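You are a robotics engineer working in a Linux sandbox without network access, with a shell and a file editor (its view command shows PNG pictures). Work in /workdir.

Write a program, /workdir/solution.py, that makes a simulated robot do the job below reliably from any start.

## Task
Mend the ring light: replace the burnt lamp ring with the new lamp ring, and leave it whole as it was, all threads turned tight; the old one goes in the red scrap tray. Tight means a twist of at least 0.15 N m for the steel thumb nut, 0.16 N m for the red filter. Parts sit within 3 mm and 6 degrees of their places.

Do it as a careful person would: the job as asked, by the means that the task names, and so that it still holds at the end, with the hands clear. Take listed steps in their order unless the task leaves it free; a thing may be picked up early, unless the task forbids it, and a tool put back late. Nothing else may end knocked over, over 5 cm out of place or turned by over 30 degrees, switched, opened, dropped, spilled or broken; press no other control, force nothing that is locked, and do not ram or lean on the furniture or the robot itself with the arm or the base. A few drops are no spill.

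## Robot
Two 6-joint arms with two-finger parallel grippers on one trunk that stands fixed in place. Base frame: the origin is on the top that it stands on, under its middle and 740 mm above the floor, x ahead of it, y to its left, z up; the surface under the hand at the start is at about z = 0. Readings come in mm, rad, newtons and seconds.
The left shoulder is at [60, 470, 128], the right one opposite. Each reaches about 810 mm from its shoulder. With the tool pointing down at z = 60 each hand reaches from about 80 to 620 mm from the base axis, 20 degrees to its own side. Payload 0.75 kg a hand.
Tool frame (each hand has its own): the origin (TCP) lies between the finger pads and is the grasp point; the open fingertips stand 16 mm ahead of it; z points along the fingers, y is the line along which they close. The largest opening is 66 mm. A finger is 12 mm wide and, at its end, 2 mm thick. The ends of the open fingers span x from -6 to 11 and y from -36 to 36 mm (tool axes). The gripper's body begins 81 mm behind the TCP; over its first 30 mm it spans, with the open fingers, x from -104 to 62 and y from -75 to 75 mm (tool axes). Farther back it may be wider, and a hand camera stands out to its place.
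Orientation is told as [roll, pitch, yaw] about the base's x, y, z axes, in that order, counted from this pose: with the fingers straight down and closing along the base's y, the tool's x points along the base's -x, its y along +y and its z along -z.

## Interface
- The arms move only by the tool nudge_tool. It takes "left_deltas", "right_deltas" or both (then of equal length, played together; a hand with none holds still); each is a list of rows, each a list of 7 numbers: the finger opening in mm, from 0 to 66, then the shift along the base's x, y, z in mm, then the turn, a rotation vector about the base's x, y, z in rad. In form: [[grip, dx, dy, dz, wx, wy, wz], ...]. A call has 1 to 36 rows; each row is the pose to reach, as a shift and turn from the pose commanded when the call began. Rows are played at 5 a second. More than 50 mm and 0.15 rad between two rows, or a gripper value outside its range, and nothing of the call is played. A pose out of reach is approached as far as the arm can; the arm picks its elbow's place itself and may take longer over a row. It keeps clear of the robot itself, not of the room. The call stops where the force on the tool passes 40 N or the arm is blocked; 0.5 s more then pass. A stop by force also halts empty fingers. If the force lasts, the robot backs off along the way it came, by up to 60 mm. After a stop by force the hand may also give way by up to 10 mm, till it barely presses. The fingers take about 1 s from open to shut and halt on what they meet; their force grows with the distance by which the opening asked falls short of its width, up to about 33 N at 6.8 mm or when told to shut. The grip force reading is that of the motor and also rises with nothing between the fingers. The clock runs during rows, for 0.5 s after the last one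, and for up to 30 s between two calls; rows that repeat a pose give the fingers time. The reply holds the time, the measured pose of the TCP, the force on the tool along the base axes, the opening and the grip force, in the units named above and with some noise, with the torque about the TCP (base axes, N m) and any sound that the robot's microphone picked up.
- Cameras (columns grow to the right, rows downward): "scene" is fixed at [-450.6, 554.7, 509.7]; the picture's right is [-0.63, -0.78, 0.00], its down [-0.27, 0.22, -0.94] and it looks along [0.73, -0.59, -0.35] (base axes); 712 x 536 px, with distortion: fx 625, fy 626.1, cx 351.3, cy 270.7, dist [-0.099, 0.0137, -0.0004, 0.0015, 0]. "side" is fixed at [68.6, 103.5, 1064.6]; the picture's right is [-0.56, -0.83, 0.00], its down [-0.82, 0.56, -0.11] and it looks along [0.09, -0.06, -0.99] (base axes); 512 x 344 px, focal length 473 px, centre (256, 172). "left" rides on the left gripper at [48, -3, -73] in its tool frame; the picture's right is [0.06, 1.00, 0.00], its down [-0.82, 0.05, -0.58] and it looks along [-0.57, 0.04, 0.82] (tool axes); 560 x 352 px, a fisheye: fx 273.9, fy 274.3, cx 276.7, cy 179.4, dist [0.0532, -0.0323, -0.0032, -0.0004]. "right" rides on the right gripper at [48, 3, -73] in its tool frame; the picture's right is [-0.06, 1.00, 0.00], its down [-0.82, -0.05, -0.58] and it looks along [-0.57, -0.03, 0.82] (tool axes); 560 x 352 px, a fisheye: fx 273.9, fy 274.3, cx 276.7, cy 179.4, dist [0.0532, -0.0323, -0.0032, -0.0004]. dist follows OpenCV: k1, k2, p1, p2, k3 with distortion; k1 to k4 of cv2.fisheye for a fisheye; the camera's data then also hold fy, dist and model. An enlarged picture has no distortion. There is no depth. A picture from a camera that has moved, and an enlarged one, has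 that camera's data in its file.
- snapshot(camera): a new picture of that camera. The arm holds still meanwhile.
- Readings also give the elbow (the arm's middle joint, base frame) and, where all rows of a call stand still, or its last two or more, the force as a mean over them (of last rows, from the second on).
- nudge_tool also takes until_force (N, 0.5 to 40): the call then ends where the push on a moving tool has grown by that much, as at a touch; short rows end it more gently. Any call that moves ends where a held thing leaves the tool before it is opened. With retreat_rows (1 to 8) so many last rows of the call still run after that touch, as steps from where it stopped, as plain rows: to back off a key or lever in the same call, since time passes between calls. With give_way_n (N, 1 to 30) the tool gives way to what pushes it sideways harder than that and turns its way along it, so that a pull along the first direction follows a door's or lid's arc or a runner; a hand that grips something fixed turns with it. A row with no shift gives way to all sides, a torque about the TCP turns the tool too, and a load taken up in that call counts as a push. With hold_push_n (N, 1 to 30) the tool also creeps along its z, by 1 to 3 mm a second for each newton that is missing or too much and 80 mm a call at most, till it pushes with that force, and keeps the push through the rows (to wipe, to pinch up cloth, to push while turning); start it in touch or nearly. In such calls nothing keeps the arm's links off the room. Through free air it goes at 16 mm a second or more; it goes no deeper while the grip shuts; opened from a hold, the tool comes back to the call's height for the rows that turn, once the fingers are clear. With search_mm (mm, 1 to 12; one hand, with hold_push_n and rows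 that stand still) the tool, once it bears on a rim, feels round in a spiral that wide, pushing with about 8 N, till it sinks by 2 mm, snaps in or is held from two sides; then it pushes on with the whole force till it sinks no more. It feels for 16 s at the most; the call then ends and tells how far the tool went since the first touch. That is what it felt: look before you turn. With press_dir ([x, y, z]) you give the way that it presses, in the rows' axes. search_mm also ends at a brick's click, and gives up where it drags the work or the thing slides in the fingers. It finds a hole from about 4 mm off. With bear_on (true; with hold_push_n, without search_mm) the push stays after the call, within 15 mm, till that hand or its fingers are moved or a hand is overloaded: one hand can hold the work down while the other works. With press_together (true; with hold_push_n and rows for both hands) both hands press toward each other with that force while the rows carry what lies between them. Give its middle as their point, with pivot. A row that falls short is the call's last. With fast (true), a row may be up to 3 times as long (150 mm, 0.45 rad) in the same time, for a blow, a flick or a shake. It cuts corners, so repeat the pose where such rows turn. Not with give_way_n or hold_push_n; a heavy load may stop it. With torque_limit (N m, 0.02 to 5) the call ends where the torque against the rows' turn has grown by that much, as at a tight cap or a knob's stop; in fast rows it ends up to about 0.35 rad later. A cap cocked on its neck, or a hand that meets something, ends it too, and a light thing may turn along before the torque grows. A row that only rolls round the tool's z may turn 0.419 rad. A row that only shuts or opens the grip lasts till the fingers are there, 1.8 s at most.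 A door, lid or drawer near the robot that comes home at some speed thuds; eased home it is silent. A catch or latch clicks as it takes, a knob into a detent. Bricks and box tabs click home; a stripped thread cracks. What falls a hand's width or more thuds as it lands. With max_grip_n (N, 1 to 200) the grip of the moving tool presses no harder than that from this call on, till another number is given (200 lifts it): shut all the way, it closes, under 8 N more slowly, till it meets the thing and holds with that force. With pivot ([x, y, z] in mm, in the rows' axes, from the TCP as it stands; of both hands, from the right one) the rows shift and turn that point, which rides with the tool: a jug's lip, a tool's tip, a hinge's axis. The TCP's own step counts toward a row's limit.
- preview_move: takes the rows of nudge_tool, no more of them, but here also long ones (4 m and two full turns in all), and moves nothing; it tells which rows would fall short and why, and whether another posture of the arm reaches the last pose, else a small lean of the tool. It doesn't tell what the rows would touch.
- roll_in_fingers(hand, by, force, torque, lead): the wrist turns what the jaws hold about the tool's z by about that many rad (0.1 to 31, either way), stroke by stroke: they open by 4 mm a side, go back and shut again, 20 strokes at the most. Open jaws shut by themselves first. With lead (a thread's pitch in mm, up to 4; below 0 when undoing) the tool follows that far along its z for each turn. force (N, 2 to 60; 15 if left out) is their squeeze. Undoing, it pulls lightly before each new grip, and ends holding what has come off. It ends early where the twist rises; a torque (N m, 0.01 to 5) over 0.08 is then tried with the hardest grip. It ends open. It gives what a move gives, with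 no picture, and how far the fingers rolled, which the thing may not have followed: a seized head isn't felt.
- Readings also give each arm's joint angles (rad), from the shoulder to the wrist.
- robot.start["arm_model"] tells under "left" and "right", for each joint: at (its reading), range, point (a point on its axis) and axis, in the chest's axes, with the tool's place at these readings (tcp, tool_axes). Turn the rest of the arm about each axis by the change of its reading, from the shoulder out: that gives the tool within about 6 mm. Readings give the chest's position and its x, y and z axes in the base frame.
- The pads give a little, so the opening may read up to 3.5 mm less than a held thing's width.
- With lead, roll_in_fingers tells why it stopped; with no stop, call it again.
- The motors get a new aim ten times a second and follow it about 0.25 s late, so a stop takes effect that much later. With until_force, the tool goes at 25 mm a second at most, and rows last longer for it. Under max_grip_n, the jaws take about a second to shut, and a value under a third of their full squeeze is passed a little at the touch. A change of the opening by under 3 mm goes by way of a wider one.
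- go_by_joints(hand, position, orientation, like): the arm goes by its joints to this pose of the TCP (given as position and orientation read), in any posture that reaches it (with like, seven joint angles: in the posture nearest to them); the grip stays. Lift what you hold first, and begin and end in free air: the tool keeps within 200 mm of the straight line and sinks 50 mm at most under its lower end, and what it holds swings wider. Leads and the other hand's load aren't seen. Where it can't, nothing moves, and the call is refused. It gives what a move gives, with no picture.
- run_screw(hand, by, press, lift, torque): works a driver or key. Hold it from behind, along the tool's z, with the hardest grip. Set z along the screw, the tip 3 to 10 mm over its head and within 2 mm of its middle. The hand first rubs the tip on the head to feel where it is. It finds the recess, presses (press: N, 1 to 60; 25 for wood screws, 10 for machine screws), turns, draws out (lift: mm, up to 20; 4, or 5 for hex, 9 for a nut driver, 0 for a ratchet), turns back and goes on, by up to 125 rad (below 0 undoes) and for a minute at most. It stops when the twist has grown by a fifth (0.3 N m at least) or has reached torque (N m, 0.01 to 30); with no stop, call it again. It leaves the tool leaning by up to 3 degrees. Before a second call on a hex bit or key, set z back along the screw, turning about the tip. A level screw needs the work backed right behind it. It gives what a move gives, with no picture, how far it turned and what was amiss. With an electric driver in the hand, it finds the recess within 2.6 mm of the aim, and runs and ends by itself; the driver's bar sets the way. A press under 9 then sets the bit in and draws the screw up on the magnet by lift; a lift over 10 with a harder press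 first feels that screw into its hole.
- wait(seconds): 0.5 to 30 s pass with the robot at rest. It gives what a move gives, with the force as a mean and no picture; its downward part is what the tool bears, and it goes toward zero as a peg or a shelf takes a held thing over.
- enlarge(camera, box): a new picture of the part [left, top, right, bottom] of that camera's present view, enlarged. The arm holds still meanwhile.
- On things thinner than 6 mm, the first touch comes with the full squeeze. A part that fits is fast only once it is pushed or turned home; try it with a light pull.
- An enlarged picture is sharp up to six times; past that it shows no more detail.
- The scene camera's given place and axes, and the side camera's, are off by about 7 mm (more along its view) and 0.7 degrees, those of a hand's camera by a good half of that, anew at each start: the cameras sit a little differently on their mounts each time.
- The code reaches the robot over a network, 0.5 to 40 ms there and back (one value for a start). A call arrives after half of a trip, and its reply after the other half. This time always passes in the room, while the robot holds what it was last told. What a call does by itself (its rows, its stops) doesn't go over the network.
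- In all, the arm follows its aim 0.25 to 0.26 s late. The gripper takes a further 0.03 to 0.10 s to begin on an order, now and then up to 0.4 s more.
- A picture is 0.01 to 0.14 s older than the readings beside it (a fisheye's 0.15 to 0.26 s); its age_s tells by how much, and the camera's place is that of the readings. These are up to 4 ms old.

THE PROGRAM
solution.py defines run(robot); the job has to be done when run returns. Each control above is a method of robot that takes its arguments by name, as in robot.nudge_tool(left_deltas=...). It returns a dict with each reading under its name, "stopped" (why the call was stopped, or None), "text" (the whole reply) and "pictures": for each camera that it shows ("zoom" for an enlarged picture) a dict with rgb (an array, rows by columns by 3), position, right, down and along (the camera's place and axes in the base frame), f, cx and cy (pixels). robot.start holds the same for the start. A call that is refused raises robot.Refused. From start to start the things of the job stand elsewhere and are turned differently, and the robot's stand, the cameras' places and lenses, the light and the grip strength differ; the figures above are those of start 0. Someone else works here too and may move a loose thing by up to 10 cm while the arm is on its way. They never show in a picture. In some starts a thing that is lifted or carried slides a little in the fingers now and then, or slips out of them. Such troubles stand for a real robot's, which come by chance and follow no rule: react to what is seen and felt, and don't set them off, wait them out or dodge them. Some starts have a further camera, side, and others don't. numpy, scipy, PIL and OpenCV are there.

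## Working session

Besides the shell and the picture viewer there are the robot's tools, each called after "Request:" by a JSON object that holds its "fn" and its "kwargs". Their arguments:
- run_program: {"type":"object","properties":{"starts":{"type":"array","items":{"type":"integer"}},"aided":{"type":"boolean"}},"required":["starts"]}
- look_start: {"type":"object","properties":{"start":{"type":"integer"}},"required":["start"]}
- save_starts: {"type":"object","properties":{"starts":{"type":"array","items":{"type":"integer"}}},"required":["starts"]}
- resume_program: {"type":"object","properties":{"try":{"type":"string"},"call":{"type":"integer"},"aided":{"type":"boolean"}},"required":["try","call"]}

Start 0 reads:
t: 0.0
left_position: [300.9, 185.3, 282.5]
left_orientation: [0.009, 0.009, -0.003]
left_contact_force: [0.7, -0.2, 0.0]
left_moment: [-0.05, 0.02, 0.0]
left_width: 66.1
left_grip_force: 0.1
left_joint angles: [0.867, 0.073, 0.0, 1.297, 0.002, 1.784, 0.864]
left_elbow: [111.6, 409.4, 423.6]
right_position: [280.8, -68.0, 281.2]
right_orientation: [-0.012, 0.009, 0.005]
right_contact_force: [0.4, 0.0, -0.4]
right_moment: [-0.04, 0.0, 0.01]
right_width: 66.1
right_grip_force: 0.0
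right_joint angles: [1.068, 0.436, 0.0, 0.771, 0.002, 1.95, 1.063]
right_elbow: [147.4, -310.6, 372.5]
chest position: [-0.0, -0.1, 128.1]
chest axes: [[1.0, 0.0004, 0.0], [-0.0004, 1.0, 0.0], [0.0, 0.0, 1.0]]
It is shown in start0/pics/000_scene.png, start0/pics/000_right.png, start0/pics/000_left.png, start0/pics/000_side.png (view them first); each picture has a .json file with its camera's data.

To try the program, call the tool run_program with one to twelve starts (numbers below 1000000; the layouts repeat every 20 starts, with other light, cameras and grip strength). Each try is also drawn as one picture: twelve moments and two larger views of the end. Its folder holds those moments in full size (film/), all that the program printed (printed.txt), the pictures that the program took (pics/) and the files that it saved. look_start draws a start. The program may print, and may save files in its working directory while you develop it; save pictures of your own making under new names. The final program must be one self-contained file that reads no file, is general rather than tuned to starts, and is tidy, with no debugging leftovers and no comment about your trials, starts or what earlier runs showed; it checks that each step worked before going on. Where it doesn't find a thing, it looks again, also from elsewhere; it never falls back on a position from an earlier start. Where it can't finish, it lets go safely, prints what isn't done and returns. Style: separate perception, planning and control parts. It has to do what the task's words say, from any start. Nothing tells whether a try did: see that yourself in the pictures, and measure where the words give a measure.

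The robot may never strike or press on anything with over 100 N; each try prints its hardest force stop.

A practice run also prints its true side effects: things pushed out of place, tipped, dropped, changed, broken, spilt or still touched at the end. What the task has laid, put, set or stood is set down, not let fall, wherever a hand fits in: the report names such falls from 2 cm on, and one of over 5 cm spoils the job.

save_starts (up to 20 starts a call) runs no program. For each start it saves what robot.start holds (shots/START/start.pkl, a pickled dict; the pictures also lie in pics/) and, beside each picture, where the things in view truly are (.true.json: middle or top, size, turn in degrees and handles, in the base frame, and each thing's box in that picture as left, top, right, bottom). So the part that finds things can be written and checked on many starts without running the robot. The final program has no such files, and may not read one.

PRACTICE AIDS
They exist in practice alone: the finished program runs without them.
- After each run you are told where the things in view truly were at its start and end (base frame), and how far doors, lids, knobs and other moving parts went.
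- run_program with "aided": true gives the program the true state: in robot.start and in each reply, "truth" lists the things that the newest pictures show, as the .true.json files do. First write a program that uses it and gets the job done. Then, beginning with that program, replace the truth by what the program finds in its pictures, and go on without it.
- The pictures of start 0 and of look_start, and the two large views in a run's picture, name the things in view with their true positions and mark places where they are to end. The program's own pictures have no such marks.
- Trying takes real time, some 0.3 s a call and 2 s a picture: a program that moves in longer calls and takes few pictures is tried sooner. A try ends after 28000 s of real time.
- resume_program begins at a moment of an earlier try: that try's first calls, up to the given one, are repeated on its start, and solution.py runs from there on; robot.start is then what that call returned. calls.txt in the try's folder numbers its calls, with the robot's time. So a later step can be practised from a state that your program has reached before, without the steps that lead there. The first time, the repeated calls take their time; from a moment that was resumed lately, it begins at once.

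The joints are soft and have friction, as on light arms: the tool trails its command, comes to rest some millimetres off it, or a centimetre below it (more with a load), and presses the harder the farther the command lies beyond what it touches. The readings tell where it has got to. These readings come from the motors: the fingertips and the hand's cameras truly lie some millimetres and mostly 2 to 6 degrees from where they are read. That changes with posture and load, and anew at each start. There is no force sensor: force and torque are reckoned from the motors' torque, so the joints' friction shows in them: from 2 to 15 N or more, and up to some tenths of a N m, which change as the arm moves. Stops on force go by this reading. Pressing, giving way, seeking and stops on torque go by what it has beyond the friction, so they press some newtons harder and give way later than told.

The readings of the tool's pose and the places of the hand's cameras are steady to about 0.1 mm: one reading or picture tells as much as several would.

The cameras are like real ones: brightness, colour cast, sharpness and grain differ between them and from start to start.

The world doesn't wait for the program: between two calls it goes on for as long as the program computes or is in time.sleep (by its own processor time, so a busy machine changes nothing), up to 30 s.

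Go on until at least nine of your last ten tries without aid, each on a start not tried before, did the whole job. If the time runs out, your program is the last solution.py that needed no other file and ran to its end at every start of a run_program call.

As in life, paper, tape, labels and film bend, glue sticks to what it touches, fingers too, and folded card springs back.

```bash
cd /workdir; ls -laR . | head -50; cat start0/pics/*.json; nproc; free -g; python3 -V; pip list 2>/dev/null
```

```text
.:
total 16
drwxr-xr-x  4 agent agent 4096 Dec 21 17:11 .
drwxr-xr-x 22 root  root  4096 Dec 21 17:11 ..
drwxr-xr-x  2 agent agent 4096 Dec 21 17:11 pics
drwxr-xr-x  3 agent agent 4096 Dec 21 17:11 start0

./pics:
total 8
drwxr-xr-x 2 agent agent 4096 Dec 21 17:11 .
drwxr-xr-x 4 agent agent 4096 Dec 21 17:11 ..

./start0:
total 12
drwxr-xr-x 3 agent agent 4096 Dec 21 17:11 .
drwxr-xr-x 4 agent agent 4096 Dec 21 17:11 ..
drwxr-xr-x 2 agent agent 4096 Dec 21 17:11 pics

./start0/pics:
total 1276
drwxr-xr-x 2 agent agent   4096 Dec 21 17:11 .
drwxr-xr-x 3 agent agent   4096 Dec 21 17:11 ..
-rw-r--r-- 1 agent agent    270 Jan  1  1970 000_left.json
-rw-r--r-- 1 agent agent 252874 Jan  1  1970 000_left.png
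-rw-r--r-- 1 agent agent    274 Jan  1  1970 000_right.json
-rw-r--r-- 1 agent agent 252978 Jan  1  1970 000_right.png
-rw-r--r-- 1 agent agent    274 Jan  1  1970 000_scene.json
-rw-r--r-- 1 agent agent 510473 Jan  1  1970 000_scene.png
-rw-r--r-- 1 agent agent    195 Jan  1  1970 000_side.json
-rw-r--r-- 1 agent agent 260970 Jan  1  1970 000_side.png
{"position": [254.2, 181.8, 354.9], "right": [-0.0574, 0.9983, 0.009], "down": [0.8219, 0.0422, 0.5681], "along": [0.5669, 0.04, -0.8228], "f": 273.9, "cx": 276.7, "cy": 179.4, "fy": 274.3, "dist": [0.0532, -0.0323, -0.0032, -0.0004], "model": "fisheye", "age_s": 0.247}{"position": [233.9, -64.9, 354.7], "right": [0.0531, 0.9985, -0.0139], "down": [0.8215, -0.0357, 0.569], "along": [0.5677, -0.0416, -0.8222], "f": 273.9, "cx": 276.7, "cy": 179.4, "fy": 274.3, "dist": [0.0532, -0.0323, -0.0032, -0.0004], "model": "fisheye", "age_s": 0.188}{"position": [-450.6, 554.7, 509.7], "right": [-0.6286, -0.7777, 0.0], "down": [-0.2736, 0.2212, -0.9361], "along": [0.728, -0.5885, -0.3518], "f": 625.0, "cx": 351.3, "cy": 270.7, "fy": 626.1, "dist": [-0.099, 0.0137, -0.0004, 0.0015, 0], "model": "radial", "age_s": 0.031}{"position": [68.6, 103.5, 1064.6], "right": [-0.5617, -0.8273, 0.0], "down": [-0.8226, 0.5584, -0.1075], "along": [0.0889, -0.0604, -0.9942], "f": 472.6, "cx": 256.0, "cy": 172.0, "age_s": 0.03}2
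               total        used        free      shared  buff/cache   available
Mem:               3           0           3           0           0           3
Swap:              0           0           0
Python 3.13.15
```

View /workdir/start0/pics/000_scene.png

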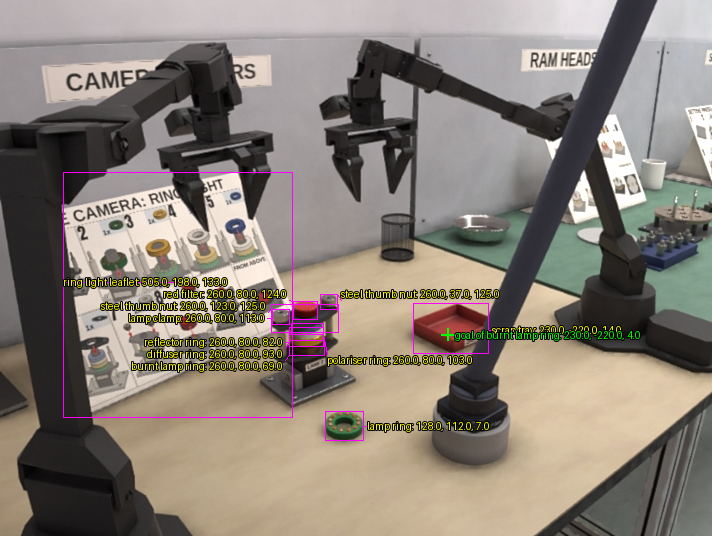

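View /workdir/start0/pics/000_right.png

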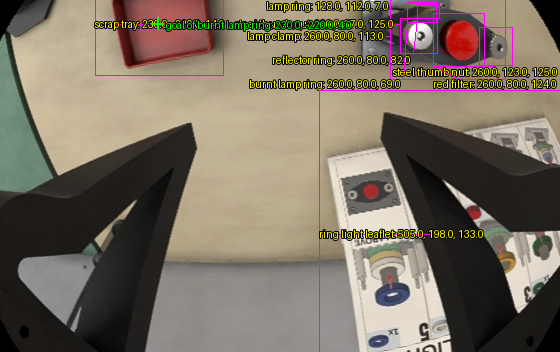

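View /workdir/start0/pics/000_left.png

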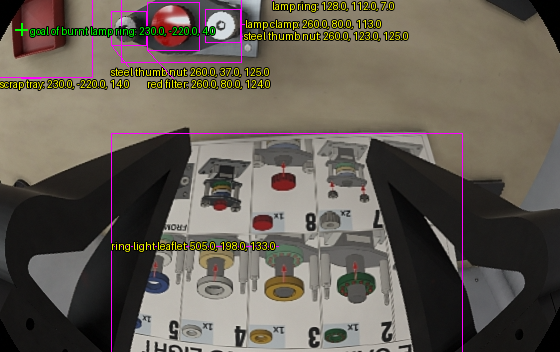

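View /workdir/start0/pics/000_side.png

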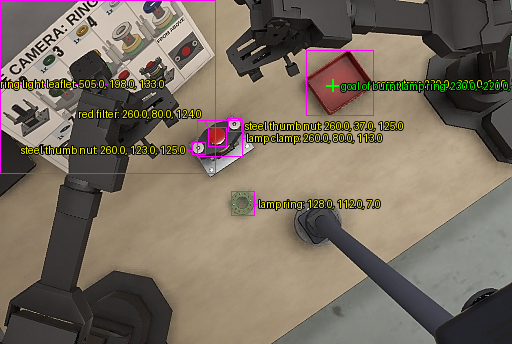

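Request:
{"fn": "save_starts", "kwargs": {"starts": [0,1,2,3,4,5,6,7,8,9,10,11,12,13,14,15,16,17,18,19]}}

```text
shots/0: start.pkl, pics/000_scene.true.json, pics/000_right.true.json, pics/000_left.true.json, pics/000_side.true.json
shots/1: start.pkl, pics/000_scene.true.json, pics/000_right.true.json, pics/000_left.true.json, pics/000_side.true.json
shots/2: start.pkl, pics/000_scene.true.json, pics/000_right.true.json, pics/000_left.true.json, pics/000_side.true.json
shots/3: start.pkl, pics/000_scene.true.json, pics/000_right.true.json, pics/000_left.true.json, pics/000_side.true.json
shots/4: start.pkl, pics/000_scene.true.json, pics/000_right.true.json, pics/000_left.true.json, pics/000_side.true.json
shots/5: start.pkl, pics/000_scene.true.json, pics/000_right.true.json, pics/000_left.true.json, pics/000_side.true.json
shots/6: start.pkl, pics/000_scene.true.json, pics/000_right.true.json, pics/000_left.true.json, pics/000_side.true.json
shots/7: start.pkl, pics/000_scene.true.json, pics/000_right.true.json, pics/000_left.true.json, pics/000_side.true.json
shots/8: start.pkl, pics/000_scene.true.json, pics/000_right.true.json, pics/000_left.true.json, pics/000_side.true.json
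shots/9: start.pkl, pics/000_scene.true.json, pics/000_right.true.json, pics/000_left.true.json, pics/000_side.true.json
shots/10: start.pkl, pics/000_scene.true.json, pics/000_right.true.json, pics/000_left.true.json, pics/000_side.true.json
shots/11: start.pkl, pics/000_scene.true.json, pics/000_right.true.json, pics/000_left.true.json, pics/000_side.true.json
shots/12: start.pkl, pics/000_scene.true.json, pics/000_right.true.json, pics/000_left.true.json, pics/000_side.true.json
shots/13: start.pkl, pics/000_scene.true.json, pics/000_right.true.json, pics/000_left.true.json, pics/000_side.true.json
shots/14: start.pkl, pics/000_scene.true.json, pics/000_right.true.json, pics/000_left.true.json, pics/000_side.true.json
shots/15: start.pkl, pics/000_scene.true.json, pics/000_right.true.json, pics/000_left.true.json, pics/000_side.true.json
shots/16: start.pkl, pics/000_scene.true.json, pics/000_right.true.json, pics/000_left.true.json, pics/000_side.true.json
shots/17: start.pkl, pics/000_scene.true.json, pics/000_right.true.json, pics/000_left.true.json, pics/000_side.true.json
shots/18: start.pkl, pics/000_scene.true.json, pics/000_right.true.json, pics/000_left.true.json, pics/000_side.true.json
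shots/19: start.pkl, pics/000_scene.true.json, pics/000_right.true.json, pics/000_left.true.json, pics/000_side.true.json
```

```bash
cd /workdir; ls -R shots | head -40; cat shots/0/pics/*scene.true.json; python3 -c "
import numpy, scipy, cv2, PIL; print(numpy.__version__, scipy.__version__, cv2.__version__, PIL.__version__)
import matplotlib"
```

```text
shots:
0
1
10
11
12
13
14
15
16
17
18
19
2
3
4
5
6
7
8
9

shots/0:
pics
start.pkl

shots/0/pics:
000_left.json
000_left.png
000_left.true.json
000_right.json
000_right.png
000_right.true.json
000_scene.json
000_scene.png
000_scene.true.json
000_side.json
000_side.png
000_side.true.json

{"time_s": 0.0, "things": [{"name": "lamp ring", "centre": [128.0, 112.0, 7.0], "size": [52.0, 52.0, 14.0], "yaw": 10.0, "tilt": 0, "foot_top_z": [0.0, 14.0], "box": [325, 411, 363, 440]}, {"name": "reflector ring", "centre": [260.0, 80.0, 82.0], "size": [52.0, 52.0, 12.0], "yaw": -90.0, "tilt": 0, "foot_top_z": [76.0, 88.0], "box": [289, 334, 323, 346]}, {"name": "diffuser ring", "centre": [260.0, 80.0, 93.0], "size": [52.0, 52.0, 10.0], "yaw": -90.0, "tilt": 0, "foot_top_z": [88.0, 98.0], "box": [289, 327, 323, 340]}, {"name": "polariser ring", "centre": [260.0, 80.0, 103.0], "size": [52.0, 52.0, 10.0], "yaw": -90.0, "tilt": 0, "foot_top_z": [98.0, 108.0], "box": [291, 323, 323, 334]}, {"name": "lamp clamp", "centre": [260.0, 80.0, 113.0], "size": [106.0, 52.0, 8.0], "yaw": -90.0, "tilt": 0, "foot_top_z": [109.0, 117.0], "box": [271, 304, 338, 332]}, {"name": "steel thumb nut", "centre": [260.0, 123.0, 125.0], "size": [24.0, 24.0, 16.0], "yaw": -90.0, "tilt": 0, "foot_top_z": [117.0, 133.0], "box": [272, 309, 289, 324]}, {"name": "steel thumb nut", "centre": [260.0, 37.0, 125.0], "size": [24.0, 24.0, 16.0], "yaw": -90.0, "tilt": 0,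 "foot_top_z": [117.0, 133.0], "box": [320, 294, 337, 309]}, {"name": "red filter", "centre": [260.0, 80.0, 124.0], "size": [35.0, 35.0, 14.0], "yaw": -90.0, "tilt": 0, "foot_top_z": [117.0, 131.0], "box": [293, 301, 317, 319]}, {"name": "burnt lamp ring", "centre": [260.0, 80.0, 69.0], "size": [52.0, 52.0, 14.0], "yaw": -90.0, "tilt": 0, "foot_top_z": [62.0, 76.0], "box": [289, 340, 324, 355]}, {"name": "red scrap tray", "top": [230.0, -220.0, 4.0], "size": [110.0, 90.0], "yaw": -90.0}, {"name": "ring light leaflet", "centre": [505.0, 198.0, 133.0], "size": [420.0, 193.0, 265.0], "yaw": -80.0, "tilt": 0, "foot_top_z": [0.0, 265.0], "box": [63, 172, 292, 417]}, {"name": "scrap tray", "centre": [230.0, -220.0, 14.0], "size": [120.0, 100.0, 28.0], "yaw": -90.0, "tilt": 0, "foot_top_z": [0.0, 28.0], "box": [413, 303, 488, 353]}]}2.3.5 1.16.1 4.12.0 12.3.0Traceback (most recent call last):
  File "<string>", line 3, in <module>
    import matplotlib
ModuleNotFoundError: No module named 'matplotlib'
```

```bash
cd /workdir; python3 -c "
import json,pickle
for s in range(20):
    d=json.load(open(f'shots/{s}/pics/000_scene.true.json'))
    st=pickle.load(open(f'shots/{s}/start.pkl','rb'))
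    print('==',s, list(st['pictures']), st['left_position'], st['right_position'], st['pictures']['scene']['position'])
    for t in d['things']:
        print('   ',t['name'],t.get('centre',t.get('top')),t['size'],t['yaw'])
st=pickle.load(open(f'shots/0/start.pkl','rb'))
for k,v in st.items():
    if k!='pictures': print(k,v)
for k,v in st['pictures'].items(): print(k,{a:b for a,b in v.items() if a!='rgb'})
"
```

```text
== 0 ['scene', 'right', 'left', 'side'] [300.9, 185.3, 282.5] [280.8, -68.0, 281.2] [-450.6  554.7  509.7]
    lamp ring [128.0, 112.0, 7.0] [52.0, 52.0, 14.0] 10.0
    reflector ring [260.0, 80.0, 82.0] [52.0, 52.0, 12.0] -90.0
    diffuser ring [260.0, 80.0, 93.0] [52.0, 52.0, 10.0] -90.0
    polariser ring [260.0, 80.0, 103.0] [52.0, 52.0, 10.0] -90.0
    lamp clamp [260.0, 80.0, 113.0] [106.0, 52.0, 8.0] -90.0
    steel thumb nut [260.0, 123.0, 125.0] [24.0, 24.0, 16.0] -90.0
    steel thumb nut [260.0, 37.0, 125.0] [24.0, 24.0, 16.0] -90.0
    red filter [260.0, 80.0, 124.0] [35.0, 35.0, 14.0] -90.0
    burnt lamp ring [260.0, 80.0, 69.0] [52.0, 52.0, 14.0] -90.0
    red scrap tray [230.0, -220.0, 4.0] [110.0, 90.0] -90.0
    ring light leaflet [505.0, 198.0, 133.0] [420.0, 193.0, 265.0] -80.0
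    scrap tray [230.0, -220.0, 14.0] [120.0, 100.0, 28.0] -90.0
== 1 ['scene', 'right', 'left', 'side'] [281.1, 66.3, 281.2] [294.1, -195.8, 282.4] [-448.1 -503.2  508.3]
    lamp ring [226.0, -146.0, 7.0] [52.0, 52.0, 14.0] -85.0
    reflector ring [260.0, 30.0, 82.0] [52.0, 52.0, 12.0] -90.0
    diffuser ring [260.0, 30.0, 93.0] [52.0, 52.0, 10.0] -90.0
    polariser ring [260.0, 30.0, 103.0] [52.0, 52.0, 10.0] -90.0
    lamp clamp [260.0, 30.0, 113.0] [106.0, 52.0, 8.0] -90.0
    steel thumb nut [260.0, 73.0, 125.0] [24.0, 24.0, 16.0] -90.0
    steel thumb nut [260.0, -13.0, 125.0] [24.0, 24.0, 16.0] -90.0
    red filter [260.0, 30.0, 124.0] [35.0, 35.0, 14.0] -90.0
    burnt lamp ring [260.0, 30.0, 69.0] [52.0, 52.0, 14.0] -90.0
    red scrap tray [230.0, -270.0, 4.0] [110.0, 90.0] -90.0
    ring light leaflet [443.0, 60.0, 133.0] [420.0, 193.0, 265.0] -97.0
    scrap tray [230.0, -270.0, 14.0] [120.0, 100.0, 28.0] -90.0
== 2 ['scene', 'right', 'left', 'side'] [270.5, 99.0, 281.6] [322.1, -144.0, 281.5] [-662.8 -727.1  564.4]
    lamp ring [162.0, 93.0, 7.0] [52.0, 52.0, 14.0] 175.0
    reflector ring [310.0, 30.0, 82.0] [52.0, 52.0, 12.0] -90.0
    diffuser ring [310.0, 30.0, 93.0] [52.0, 52.0, 10.0] -90.0
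    polariser ring [310.0, 30.0, 103.0] [52.0, 52.0, 10.0] -90.0
    lamp clamp [310.0, 30.0, 113.0] [106.0, 52.0, 8.0] -90.0
    steel thumb nut [310.0, 73.0, 125.0] [24.0, 24.0, 16.0] -90.0
    steel thumb nut [310.0, -13.0, 125.0] [24.0, 24.0, 16.0] -90.0
    red filter [310.0, 30.0, 124.0] [35.0, 35.0, 14.0] -90.0
    burnt lamp ring [310.0, 30.0, 69.0] [52.0, 52.0, 14.0] -90.0
    red scrap tray [339.0, -130.0, 4.0] [110.0, 90.0] 67.0
    scrap tray [339.0, -130.0, 14.0] [120.0, 100.0, 28.0] 67.0
    ring light leaflet [601.0, 69.0, 133.0] [420.0, 193.0, 265.0] -95.0
== 3 ['scene', 'right', 'left', 'side'] [281.2, 63.1, 281.3] [310.4, -168.2, 282.1] [ -565.  -1006.5   437.9]
    lamp ring [153.0, -113.0, 7.0] [52.0, 52.0, 14.0] -78.0
    reflector ring [310.0, 30.0, 82.0] [52.0, 52.0, 12.0] -90.0
    diffuser ring [310.0, 30.0, 93.0] [52.0, 52.0, 10.0] -90.0
    polariser ring [310.0, 30.0, 103.0] [52.0, 52.0, 10.0] -90.0
    lamp clamp [310.0, 30.0, 113.0] [106.0, 52.0, 8.0] -90.0
    steel thumb nut [310.0, 73.0, 125.0] [24.0, 24.0, 16.0] -90.0
    steel thumb nut [310.0, -13.0, 125.0] [24.0, 24.0, 16.0] -90.0
    red filter [310.0, 30.0, 124.0] [35.0, 35.0, 14.0] -90.0
    burnt lamp ring [310.0, 30.0, 69.0] [52.0, 52.0, 14.0] -90.0
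    red scrap tray [280.0, -270.0, 4.0] [110.0, 90.0] -90.0
    scrap tray [280.0, -270.0, 14.0] [120.0, 100.0, 28.0] -90.0
    ring light leaflet [573.0, -61.0, 133.0] [420.0, 193.0, 265.0] -93.0
== 4 ['scene', 'right', 'left', 'side'] [295.3, 194.8, 282.0] [281.9, -63.4, 280.9] [-278.2 -631.5  411.7]
    lamp ring [337.0, 149.0, 7.0] [52.0, 52.0, 14.0] -112.0
    reflector ring [260.0, 80.0, 82.0] [52.0, 52.0, 12.0] -90.0
    diffuser ring [260.0, 80.0, 93.0] [52.0, 52.0, 10.0] -90.0
    polariser ring [260.0, 80.0, 103.0] [52.0, 52.0, 10.0] -90.0
    lamp clamp [260.0, 80.0, 113.0] [106.0, 52.0, 8.0] -90.0
    steel thumb nut [260.0, 123.0, 125.0] [24.0, 24.0, 16.0] -90.0
    steel thumb nut [260.0, 37.0, 125.0] [24.0, 24.0, 16.0] -90.0
    red filter [260.0, 80.0, 124.0] [35.0, 35.0, 14.0] -90.0
    burnt lamp ring [260.0, 80.0, 69.0] [52.0, 52.0, 14.0] -90.0
    red scrap tray [230.0, -220.0, 4.0] [110.0, 90.0] -90.0
    ring light leaflet [507.0, 2.0, 133.0] [420.0, 193.0, 265.0] -94.0
    scrap tray [230.0, -220.0, 14.0] [120.0, 100.0, 28.0] -90.0
== 5 ['scene', 'right', 'left', 'side'] [310.3, 169.2, 282.2] [262.7, -119.6, 308.0] [-389.3  549.4  421.2]
    lamp ring [292.0, -44.0, 7.0] [52.0, 52.0, 14.0] 163.0
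    reflector ring [260.0, 80.0, 82.0] [52.0, 52.0, 12.0] -90.0
    diffuser ring [260.0, 80.0, 93.0] [52.0, 52.0, 10.0] -90.0
    polariser ring [260.0, 80.0, 103.0] [52.0, 52.0, 10.0] -90.0
    lamp clamp [260.0, 80.0, 113.0] [106.0, 52.0, 8.0] -90.0
    steel thumb nut [260.0, 123.0, 125.0] [24.0, 24.0, 16.0] -90.0
    steel thumb nut [260.0, 37.0, 125.0] [24.0, 24.0, 16.0] -90.0
    red filter [260.0, 80.0, 124.0] [35.0, 35.0, 14.0] -90.0
    burnt lamp ring [260.0, 80.0, 69.0] [52.0, 52.0, 14.0] -90.0
    red scrap tray [230.0, -220.0, 4.0] [110.0, 90.0] -90.0
    ring light leaflet [507.0, 196.0, 133.0] [420.0, 193.0, 265.0] -78.0
    scrap tray [230.0, -220.0, 14.0] [120.0, 100.0, 28.0] -90.0
== 6 ['scene', 'right', 'left', 'side'] [305.9, 176.5, 282.5] [324.8, -138.7, 281.5] [-390.   538.5  344.8]
    lamp ring [177.0, 14.0, 7.0] [52.0, 52.0, 14.0] -29.0
    reflector ring [260.0, 80.0, 82.0] [52.0, 52.0, 12.0] -90.0
    diffuser ring [260.0, 80.0, 93.0] [52.0, 52.0, 10.0] -90.0
    polariser ring [260.0, 80.0, 103.0] [52.0, 52.0, 10.0] -90.0
    lamp clamp [260.0, 80.0, 113.0] [106.0, 52.0, 8.0] -90.0
    steel thumb nut [260.0, 123.0, 125.0] [24.0, 24.0, 16.0] -90.0
    steel thumb nut [260.0, 37.0, 125.0] [24.0, 24.0, 16.0] -90.0
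    red filter [260.0, 80.0, 124.0] [35.0, 35.0, 14.0] -90.0
    burnt lamp ring [260.0, 80.0, 69.0] [52.0, 52.0, 14.0] -90.0
    red scrap tray [230.0, -220.0, 4.0] [110.0, 90.0] -90.0
    ring light leaflet [477.0, 67.0, 133.0] [420.0, 193.0, 265.0] -85.0
    scrap tray [230.0, -220.0, 14.0] [120.0, 100.0, 28.0] -90.0
== 7 ['scene', 'right', 'left', 'side'] [274.6, 88.4, 281.7] [307.9, -172.1, 282.0] [-288.2 -537.1  417.2]
    lamp ring [323.0, -118.0, 7.0] [52.0, 52.0, 14.0] -15.0
    reflector ring [360.0, 30.0, 82.0] [52.0, 52.0, 12.0] -90.0
    diffuser ring [360.0, 30.0, 93.0] [52.0, 52.0, 10.0] -90.0
    polariser ring [360.0, 30.0, 103.0] [52.0, 52.0, 10.0] -90.0
    lamp clamp [360.0, 30.0, 113.0] [106.0, 52.0, 8.0] -90.0
    steel thumb nut [360.0, 73.0, 125.0] [24.0, 24.0, 16.0] -90.0
    steel thumb nut [360.0, -13.0, 125.0] [24.0, 24.0, 16.0] -90.0
    red filter [360.0, 30.0, 124.0] [35.0, 35.0, 14.0] -90.0
    burnt lamp ring [360.0, 30.0, 69.0] [52.0, 52.0, 14.0] -90.0
    red scrap tray [259.0, 2.0, 4.0] [110.0, 90.0] -87.0
    scrap tray [259.0, 2.0, 14.0] [120.0, 100.0, 28.0] -87.0
    ring light leaflet [545.0, -26.0, 133.0] [420.0, 193.0, 265.0] -103.0
== 8 ['scene', 'right', 'left', 'side'] [283.8, 52.4, 280.8] [348.1, -333.6, 283.1] [ -215.9 -1181.2   401.7]
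    lamp ring [279.0, -201.0, 7.0] [52.0, 52.0, 14.0] -133.0
    reflector ring [360.0, -20.0, 82.0] [52.0, 52.0, 12.0] -90.0
    diffuser ring [360.0, -20.0, 93.0] [52.0, 52.0, 10.0] -90.0
    polariser ring [360.0, -20.0, 103.0] [52.0, 52.0, 10.0] -90.0
    lamp clamp [360.0, -20.0, 113.0] [106.0, 52.0, 8.0] -90.0
    steel thumb nut [360.0, 23.0, 125.0] [24.0, 24.0, 16.0] -90.0
    steel thumb nut [360.0, -63.0, 125.0] [24.0, 24.0, 16.0] -90.0
    red filter [360.0, -20.0, 124.0] [35.0, 35.0, 14.0] -90.0
    burnt lamp ring [360.0, -20.0, 69.0] [52.0, 52.0, 14.0] -90.0
    red scrap tray [330.0, -320.0, 4.0] [110.0, 90.0] -90.0
    scrap tray [330.0, -320.0, 14.0] [120.0, 100.0, 28.0] -90.0
    ring light leaflet [619.0, 15.0, 133.0] [420.0, 193.0, 265.0] -94.0
== 9 ['scene', 'right', 'left', 'side'] [312.7, 164.6, 281.5] [272.3, -96.1, 281.9] [ 165.3 -742.8  334.4]
    lamp ring [214.0, 16.0, 7.0] [52.0, 52.0, 14.0] -73.0
    reflector ring [360.0, 80.0, 82.0] [52.0, 52.0, 12.0] -90.0
    diffuser ring [360.0, 80.0, 93.0] [52.0, 52.0, 10.0] -90.0
    polariser ring [360.0, 80.0, 103.0] [52.0, 52.0, 10.0] -90.0
    lamp clamp [360.0, 80.0, 113.0] [106.0, 52.0, 8.0] -90.0
    steel thumb nut [360.0, 123.0, 125.0] [24.0, 24.0, 16.0] -90.0
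    steel thumb nut [360.0, 37.0, 125.0] [24.0, 24.0, 16.0] -90.0
    red filter [360.0, 80.0, 124.0] [35.0, 35.0, 14.0] -90.0
    burnt lamp ring [360.0, 80.0, 69.0] [52.0, 52.0, 14.0] -90.0
    red scrap tray [403.0, -71.0, 4.0] [110.0, 90.0] 27.0
    scrap tray [403.0, -71.0, 14.0] [120.0, 100.0, 28.0] 27.0
    ring light leaflet [653.0, 151.0, 133.0] [420.0, 193.0, 265.0] -86.0
== 10 ['scene', 'right', 'left', 'side'] [307.2, 175.0, 282.1] [272.4, -95.0, 281.4] [-400.6 -939.3  393.2]
    lamp ring [81.0, -75.0, 7.0] [52.0, 52.0, 14.0] -164.0
    reflector ring [210.0, 80.0, 82.0] [52.0, 52.0, 12.0] -90.0
    diffuser ring [210.0, 80.0, 93.0] [52.0, 52.0, 10.0] -90.0
    polariser ring [210.0, 80.0, 103.0] [52.0, 52.0, 10.0] -90.0
    lamp clamp [210.0, 80.0, 113.0] [106.0, 52.0, 8.0] -90.0
    steel thumb nut [210.0, 123.0, 125.0] [24.0, 24.0, 16.0] -90.0
    steel thumb nut [210.0, 37.0, 125.0] [24.0, 24.0, 16.0] -90.0
    red filter [210.0, 80.0, 124.0] [35.0, 35.0, 14.0] -90.0
    burnt lamp ring [210.0, 80.0, 69.0] [52.0, 52.0, 14.0] -90.0
    red scrap tray [246.0, -56.0, 4.0] [110.0, 90.0] -66.0
    ring light leaflet [483.0, 190.0, 133.0] [420.0, 193.0, 265.0] -84.0
    scrap tray [246.0, -56.0, 14.0] [120.0, 100.0, 28.0] -66.0
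== 11 ['scene', 'right', 'left', 'side'] [268.6, 106.0, 281.5] [270.3, -100.7, 281.6] [-326.1  647.3  431. ]
    lamp ring [200.0, -213.0, 7.0] [52.0, 52.0, 14.0] -46.0
    reflector ring [360.0, 80.0, 82.0] [52.0, 52.0, 12.0] -90.0
    diffuser ring [360.0, 80.0, 93.0] [52.0, 52.0, 10.0] -90.0
    polariser ring [360.0, 80.0, 103.0] [52.0, 52.0, 10.0] -90.0
    lamp clamp [360.0, 80.0, 113.0] [106.0, 52.0, 8.0] -90.0
    steel thumb nut [360.0, 123.0, 125.0] [24.0, 24.0, 16.0] -90.0
    steel thumb nut [360.0, 37.0, 125.0] [24.0, 24.0, 16.0] -90.0
    red filter [360.0, 80.0, 124.0] [35.0, 35.0, 14.0] -90.0
    burnt lamp ring [360.0, 80.0, 69.0] [52.0, 52.0, 14.0] -90.0
    red scrap tray [247.0, 74.0, 4.0] [110.0, 90.0] 7.0
    scrap tray [247.0, 74.0, 14.0] [120.0, 100.0, 28.0] 7.0
    ring light leaflet [607.0, 148.0, 133.0] [420.0, 193.0, 265.0] -89.0
== 12 ['scene', 'right', 'left', 'side'] [318.3, 153.7, 281.9] [274.7, -90.1, 281.8] [-249.4 -649.9  458.8]
    lamp ring [297.0, -68.0, 7.0] [52.0, 52.0, 14.0] 87.0
    reflector ring [260.0, 80.0, 82.0] [52.0, 52.0, 12.0] -90.0
    diffuser ring [260.0, 80.0, 93.0] [52.0, 52.0, 10.0] -90.0
    polariser ring [260.0, 80.0, 103.0] [52.0, 52.0, 10.0] -90.0
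    lamp clamp [260.0, 80.0, 113.0] [106.0, 52.0, 8.0] -90.0
    steel thumb nut [260.0, 123.0, 125.0] [24.0, 24.0, 16.0] -90.0
    steel thumb nut [260.0, 37.0, 125.0] [24.0, 24.0, 16.0] -90.0
    red filter [260.0, 80.0, 124.0] [35.0, 35.0, 14.0] -90.0
    burnt lamp ring [260.0, 80.0, 69.0] [52.0, 52.0, 14.0] -90.0
    red scrap tray [230.0, -220.0, 4.0] [110.0, 90.0] -90.0
    ring light leaflet [529.0, 113.0, 133.0] [420.0, 193.0, 265.0] -87.0
    scrap tray [230.0, -220.0, 14.0] [120.0, 100.0, 28.0] -90.0
== 13 ['scene', 'right', 'left', 'side'] [300.2, 470.1, 325.0] [306.8, -284.9, 331.6] [-674.3 -682.4  588.2]
    lamp ring [359.0, -178.0, 7.0] [52.0, 52.0, 14.0] -91.0
    reflector ring [260.0, -20.0, 82.0] [52.0, 52.0, 12.0] -90.0
    diffuser ring [260.0, -20.0, 93.0] [52.0, 52.0, 10.0] -90.0
    polariser ring [260.0, -20.0, 103.0] [52.0, 52.0, 10.0] -90.0
    lamp clamp [260.0, -20.0, 113.0] [106.0, 52.0, 8.0] -90.0
    steel thumb nut [260.0, 23.0, 125.0] [24.0, 24.0, 16.0] -90.0
    steel thumb nut [260.0, -63.0, 125.0] [24.0, 24.0, 16.0] -90.0
    red filter [260.0, -20.0, 124.0] [35.0, 35.0, 14.0] -90.0
    burnt lamp ring [260.0, -20.0, 69.0] [52.0, 52.0, 14.0] -90.0
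    red scrap tray [216.0, -227.0, 4.0] [110.0, 90.0] -99.0
    scrap tray [216.0, -227.0, 14.0] [120.0, 100.0, 28.0] -99.0
    notebook [550.0, 440.0, 7.0] [155.0, 210.0, 13.0] -82.0
    ring light leaflet [533.0, -23.0, 133.0] [420.0, 193.0, 265.0] -96.0
== 14 ['scene', 'right', 'left', 'side'] [320.3, 149.3, 281.9] [325.2, -135.6, 281.1] [-450.1 -761.8  911.2]
    lamp ring [89.0, -94.0, 7.0] [52.0, 52.0, 14.0] 161.0
    reflector ring [310.0, 80.0, 82.0] [52.0, 52.0, 12.0] -90.0
    diffuser ring [310.0, 80.0, 93.0] [52.0, 52.0, 10.0] -90.0
    polariser ring [310.0, 80.0, 103.0] [52.0, 52.0, 10.0] -90.0
    lamp clamp [310.0, 80.0, 113.0] [106.0, 52.0, 8.0] -90.0
    steel thumb nut [310.0, 123.0, 125.0] [24.0, 24.0, 16.0] -90.0
    steel thumb nut [310.0, 37.0, 125.0] [24.0, 24.0, 16.0] -90.0
    red filter [310.0, 80.0, 124.0] [35.0, 35.0, 14.0] -90.0
    burnt lamp ring [310.0, 80.0, 69.0] [52.0, 52.0, 14.0] -90.0
    red scrap tray [362.0, -64.0, 4.0] [110.0, 90.0] 21.0
    scrap tray [362.0, -64.0, 14.0] [120.0, 100.0, 28.0] 21.0
    ring light leaflet [583.0, -12.0, 133.0] [420.0, 193.0, 265.0] -85.0
== 15 ['scene', 'right', 'left', 'side'] [326.5, 132.9, 281.6] [269.2, -104.4, 281.6] [-354.7  574.9  402.5]
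    lamp ring [74.0, 140.0, 7.0] [52.0, 52.0, 14.0] -66.0
    reflector ring [210.0, 30.0, 82.0] [52.0, 52.0, 12.0] -90.0
    diffuser ring [210.0, 30.0, 93.0] [52.0, 52.0, 10.0] -90.0
    polariser ring [210.0, 30.0, 103.0] [52.0, 52.0, 10.0] -90.0
    lamp clamp [210.0, 30.0, 113.0] [106.0, 52.0, 8.0] -90.0
    steel thumb nut [210.0, 73.0, 125.0] [24.0, 24.0, 16.0] -90.0
    steel thumb nut [210.0, -13.0, 125.0] [24.0, 24.0, 16.0] -90.0
    red filter [210.0, 30.0, 124.0] [35.0, 35.0, 14.0] -90.0
    burnt lamp ring [210.0, 30.0, 69.0] [52.0, 52.0, 14.0] -90.0
    red scrap tray [180.0, -270.0, 4.0] [110.0, 90.0] -90.0
    ring light leaflet [400.0, -35.0, 133.0] [420.0, 193.0, 265.0] -87.0
    scrap tray [180.0, -270.0, 14.0] [120.0, 100.0, 28.0] -90.0
== 16 ['scene', 'right', 'left', 'side'] [283.1, 55.6, 281.2] [284.8, -209.2, 282.7] [-294.6  536.2  386.6]
    lamp ring [212.0, -101.0, 7.0] [52.0, 52.0, 14.0] 22.0
    reflector ring [260.0, 30.0, 82.0] [52.0, 52.0, 12.0] -90.0
    diffuser ring [260.0, 30.0, 93.0] [52.0, 52.0, 10.0] -90.0
    polariser ring [260.0, 30.0, 103.0] [52.0, 52.0, 10.0] -90.0
    lamp clamp [260.0, 30.0, 113.0] [106.0, 52.0, 8.0] -90.0
    steel thumb nut [260.0, 73.0, 125.0] [24.0, 24.0, 16.0] -90.0
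    steel thumb nut [260.0, -13.0, 125.0] [24.0, 24.0, 16.0] -90.0
    red filter [260.0, 30.0, 124.0] [35.0, 35.0, 14.0] -90.0
    burnt lamp ring [260.0, 30.0, 69.0] [52.0, 52.0, 14.0] -90.0
    red scrap tray [230.0, -270.0, 4.0] [110.0, 90.0] -90.0
    ring light leaflet [465.0, 46.0, 133.0] [420.0, 193.0, 265.0] -81.0
    scrap tray [230.0, -270.0, 14.0] [120.0, 100.0, 28.0] -90.0
== 17 ['scene', 'right', 'left', 'side'] [324.7, 138.8, 281.7] [278.7, -75.2, 281.3] [-382.7 -567.7  375.4]
    lamp ring [142.0, -128.0, 7.0] [52.0, 52.0, 14.0] -123.0
    reflector ring [260.0, 80.0, 82.0] [52.0, 52.0, 12.0] -90.0
    diffuser ring [260.0, 80.0, 93.0] [52.0, 52.0, 10.0] -90.0
    polariser ring [260.0, 80.0, 103.0] [52.0, 52.0, 10.0] -90.0
    lamp clamp [260.0, 80.0, 113.0] [106.0, 52.0, 8.0] -90.0
    steel thumb nut [260.0, 123.0, 125.0] [24.0, 24.0, 16.0] -90.0
    steel thumb nut [260.0, 37.0, 125.0] [24.0, 24.0, 16.0] -90.0
    red filter [260.0, 80.0, 124.0] [35.0, 35.0, 14.0] -90.0
    burnt lamp ring [260.0, 80.0, 69.0] [52.0, 52.0, 14.0] -90.0
    red scrap tray [275.0, -80.0, 4.0] [110.0, 90.0] -85.0
    scrap tray [275.0, -80.0, 14.0] [120.0, 100.0, 28.0] -85.0
    ring light leaflet [525.0, 3.0, 133.0] [420.0, 193.0, 265.0] -89.0
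== 18 ['scene', 'right', 'left', 'side'] [372.2, 363.7, 282.6] [300.8, -469.9, 325.0] [-482.9 -738.5  436.6]
    lamp ring [107.0, 174.0, 7.0] [52.0, 52.0, 14.0] 108.0
    reflector ring [210.0, 80.0, 82.0] [52.0, 52.0, 12.0] -90.0
    diffuser ring [210.0, 80.0, 93.0] [52.0, 52.0, 10.0] -90.0
    polariser ring [210.0, 80.0, 103.0] [52.0, 52.0, 10.0] -90.0
    lamp clamp [210.0, 80.0, 113.0] [106.0, 52.0, 8.0] -90.0
    steel thumb nut [210.0, 123.0, 125.0] [24.0, 24.0, 16.0] -90.0
    steel thumb nut [210.0, 37.0, 125.0] [24.0, 24.0, 16.0] -90.0
    red filter [210.0, 80.0, 124.0] [35.0, 35.0, 14.0] -90.0
    burnt lamp ring [210.0, 80.0, 69.0] [52.0, 52.0, 14.0] -90.0
    red scrap tray [225.0, -35.0, 4.0] [110.0, 90.0] 7.0
    ring light leaflet [442.0, 107.0, 133.0] [420.0, 193.0, 265.0] -92.0
    notebook [500.0, 540.0, 7.0] [155.0, 210.0, 13.0] -82.0
    pen pot [550.0, -420.0, 49.0] [80.0, 80.0, 98.0] -90.0
    steel parts dish [520.0, -690.0, 21.0] [150.0, 146.0, 42.0] -90.0
== 19 ['scene', 'right', 'left', 'side'] [297.9, 191.0, 283.0] [284.1, -49.4, 281.1] [-404.9  544.9  442. ]
    lamp ring [160.0, 207.0, 7.0] [52.0, 52.0, 14.0] 43.0
    reflector ring [210.0, 80.0, 82.0] [52.0, 52.0, 12.0] -90.0
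    diffuser ring [210.0, 80.0, 93.0] [52.0, 52.0, 10.0] -90.0
    polariser ring [210.0, 80.0, 103.0] [52.0, 52.0, 10.0] -90.0
    lamp clamp [210.0, 80.0, 113.0] [106.0, 52.0, 8.0] -90.0
    steel thumb nut [210.0, 123.0, 125.0] [24.0, 24.0, 16.0] -90.0
    steel thumb nut [210.0, 37.0, 125.0] [24.0, 24.0, 16.0] -90.0
    red filter [210.0, 80.0, 124.0] [35.0, 35.0, 14.0] -90.0
    burnt lamp ring [210.0, 80.0, 69.0] [52.0, 52.0, 14.0] -90.0
    red scrap tray [180.0, -220.0, 4.0] [110.0, 90.0] -90.0
    ring light leaflet [422.0, 65.0, 133.0] [420.0, 193.0, 265.0] -92.0
    scrap tray [180.0, -220.0, 14.0] [120.0, 100.0, 28.0] -90.0
stopped None
text t: 0.0
left_position: [300.9, 185.3, 282.5]
left_orientation: [0.009, 0.009, -0.003]
left_contact_force: [0.7, -0.2, 0.0]
left_moment: [-0.05, 0.02, 0.0]
left_width: 66.1
left_grip_force: 0.1
left_joint angles: [0.867, 0.073, 0.0, 1.297, 0.002, 1.784, 0.864]
left_elbow: [111.6, 409.4, 423.6]
right_position: [280.8, -68.0, 281.2]
right_orientation: [-0.012, 0.009, 0.005]
right_contact_force: [0.4, 0.0, -0.4]
right_moment: [-0.04, 0.0, 0.01]
right_width: 66.1
right_grip_force: 0.0
right_joint angles: [1.068, 0.436, 0.0, 0.771, 0.002, 1.95, 1.063]
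right_elbow: [147.4, -310.6, 372.5]
chest position: [-0.0, -0.1, 128.1]
chest axes: [[1.0, 0.0004, 0.0], [-0.0004, 1.0, 0.0], [0.0, 0.0, 1.0]]
t 0.0
left_position [300.9, 185.3, 282.5]
left_orientation [0.009, 0.009, -0.003]
left_contact_force [0.7, -0.2, 0.0]
left_moment [-0.05, 0.02, 0.0]
left_width 66.1
left_grip_force 0.1
left_joint angles [0.867, 0.073, 0.0, 1.297, 0.002, 1.784, 0.864]
left_elbow [111.6, 409.4, 423.6]
right_position [280.8, -68.0, 281.2]
right_orientation [-0.012, 0.009, 0.005]
right_contact_force [0.4, 0.0, -0.4]
right_moment [-0.04, 0.0, 0.01]
right_width 66.1
right_grip_force 0.0
right_joint angles [1.068, 0.436, 0.0, 0.771, 0.002, 1.95, 1.063]
right_elbow [147.4, -310.6, 372.5]
chest position [-0.0, -0.1, 128.1]
chest axes [[1.0, 0.0004, 0.0], [-0.0004, 1.0, 0.0], [0.0, 0.0, 1.0]]
arm_model {'left': {'at': [0.8683, 0.074, 0.0, 1.29695, 0.00087, 1.78338, 0.86429], 'range': [[-3.05433, 3.05433], [-1.81514, 1.22173], [0.0, 0.0], [0.03491, 3.10669], [-3.05433, 3.05433], [-1.8326, 2.19911], [-3.05433, 3.05433]], 'point': [[60.0, 470.0, -48.0], [60.0, 470.0, 0.0], [60.0, 470.0, 0.0], [112.7, 407.7, 294.8], [239.4, 258.1, 334.5], [302.7, 183.3, 354.3], [301.8, 184.3, 249.6]], 'axis': [[0.0, 0.0, -1.0], [0.7632, 0.6461, 0.0], [0.0, 0.0, 0.0], [0.7632, 0.6461, 0.0], [-0.6333, 0.748, -0.1984], [0.7633, 0.646, -0.0009], [0.0091, -0.0093, 0.9999]], 'slides': [False, False, False, False, False, False, False], 'tcp': [301.0, 185.2, 154.6], 'tool_axes': [[-1.0, 0.0034, 0.0083], [0.0035, 1.0, 0.0093], [-0.0083, 0.0093, -0.9999]]}, 'right': {'at': [1.06797, 0.43703, 0.0, 0.77074, 0.00157, 1.94901, 1.06221], 'range': [[-3.05433, 3.05433], [-1.81514, 1.22173], [0.0, 0.0], [0.03491, 3.10669], [-3.05433, 3.05433], [-1.8326, 2.19911], [-3.05433, 3.05433]], 'point': [[60.0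, -470.0, -48.0], [60.0, -470.0, 0.0], [60.0, -470.0, 0.0], [147.2, -311.4, 246.6], [237.3, -147.6, 317.6], [282.3, -65.7, 353.1], [281.4, -67.0, 248.4]], 'axis': [[0.0, 0.0, 1.0], [-0.8763, 0.4818, 0.0], [0.0, 0.0, 0.0], [-0.8763, 0.4818, 0.0], [0.4505, 0.8192, 0.355], [-0.8765, 0.4814, 0.0014], [-0.0086, -0.0126, -0.9999]], 'slides': [False, False, False, False, False, False, False], 'tcp': [280.7, -68.2, 153.4], 'tool_axes': [[-1.0, -0.0055, 0.0079], [-0.0056, 0.9999, -0.0126], [-0.0078, -0.0126, -0.9999]]}}
scene {'position': array([-450.6,  554.7,  509.7]), 'right': array([-0.6286, -0.7777,  0.    ]), 'down': array([-0.2736,  0.2212, -0.9361]), 'along': array([ 0.728 , -0.5885, -0.3518]), 'f': 625.0, 'cx': 351.3, 'cy': 270.7, 'fy': 626.1, 'dist': array([-0.099 ,  0.0137, -0.0004,  0.0015,  0.    ]), 'model': 'radial', 'age_s': 0.031}
right {'position': array([233.9, -64.9, 354.7]), 'right': array([ 0.0531,  0.9985, -0.0139]), 'down': array([ 0.8215, -0.0357,  0.569 ]), 'along': array([ 0.5677, -0.0416, -0.8222]), 'f': 273.9, 'cx': 276.7, 'cy': 179.4, 'fy': 274.3, 'dist': array([ 0.0532, -0.0323, -0.0032, -0.0004]), 'model': 'fisheye', 'age_s': 0.188}
left {'position': array([254.2, 181.8, 354.9]), 'right': array([-0.0574,  0.9983,  0.009 ]), 'down': array([0.8219, 0.0422, 0.5681]), 'along': array([ 0.5669,  0.04  , -0.8228]), 'f': 273.9, 'cx': 276.7, 'cy': 179.4, 'fy': 274.3, 'dist': array([ 0.0532, -0.0323, -0.0032, -0.0004]), 'model': 'fisheye', 'age_s': 0.247}
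side {'position': array([  68.6,  103.5, 1064.6]), 'right': array([-0.5617, -0.8273,  0.    ]), 'down': array([-0.8226,  0.5584, -0.1075]), 'along': array([ 0.0889, -0.0604, -0.9942]), 'f': 472.6, 'cx': 256.0, 'cy': 172.0, 'age_s': 0.03}
```

```bash
cd /workdir; mkdir -p v; cat > mont.py <<'E'
import sys, cv2, numpy as np
def mont(ims, cols, out, scale=1.0):
    ims=[cv2.imread(i) if isinstance(i,str) else i for i in ims]
    if scale!=1: ims=[cv2.resize(i,None,fx=scale,fy=scale,interpolation=cv2.INTER_AREA if scale<1 else cv2.INTER_CUBIC) for i in ims]
    h=max(i.shape[0] for i in ims); w=max(i.shape[1] for i in ims)
    rows=(len(ims)+cols-1)//cols
    M=np.zeros((rows*h,cols*w,3),np.uint8)
    for k,i in enumerate(ims):
        M[(k//cols)*h:(k//cols)*h+i.shape[0],(k%cols)*w:(k%cols)*w+i.shape[1]]=i
    cv2.imwrite(out,M)
if __name__=='__main__':
    mont(sys.argv[4:],int(sys.argv[2]),sys.argv[1],float(sys.argv[3]))
E
python3 mont.py v/a.png 4 0.68 $(for s in 0 1 2 3 4 5 6 7 8 9 10 11; do echo shots/$s/pics/000_scene.png; done)
python3 mont.py v/b.png 4 0.68 $(for s in 12 13 14 15 16 17 18 19; do echo shots/$s/pics/000_scene.png; done)
python3 mont.py v/c.png 4 0.9 $(for s in $(seq 0 19); do echo shots/$s/pics/000_side.png; done)
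```

```text
(no output)
```

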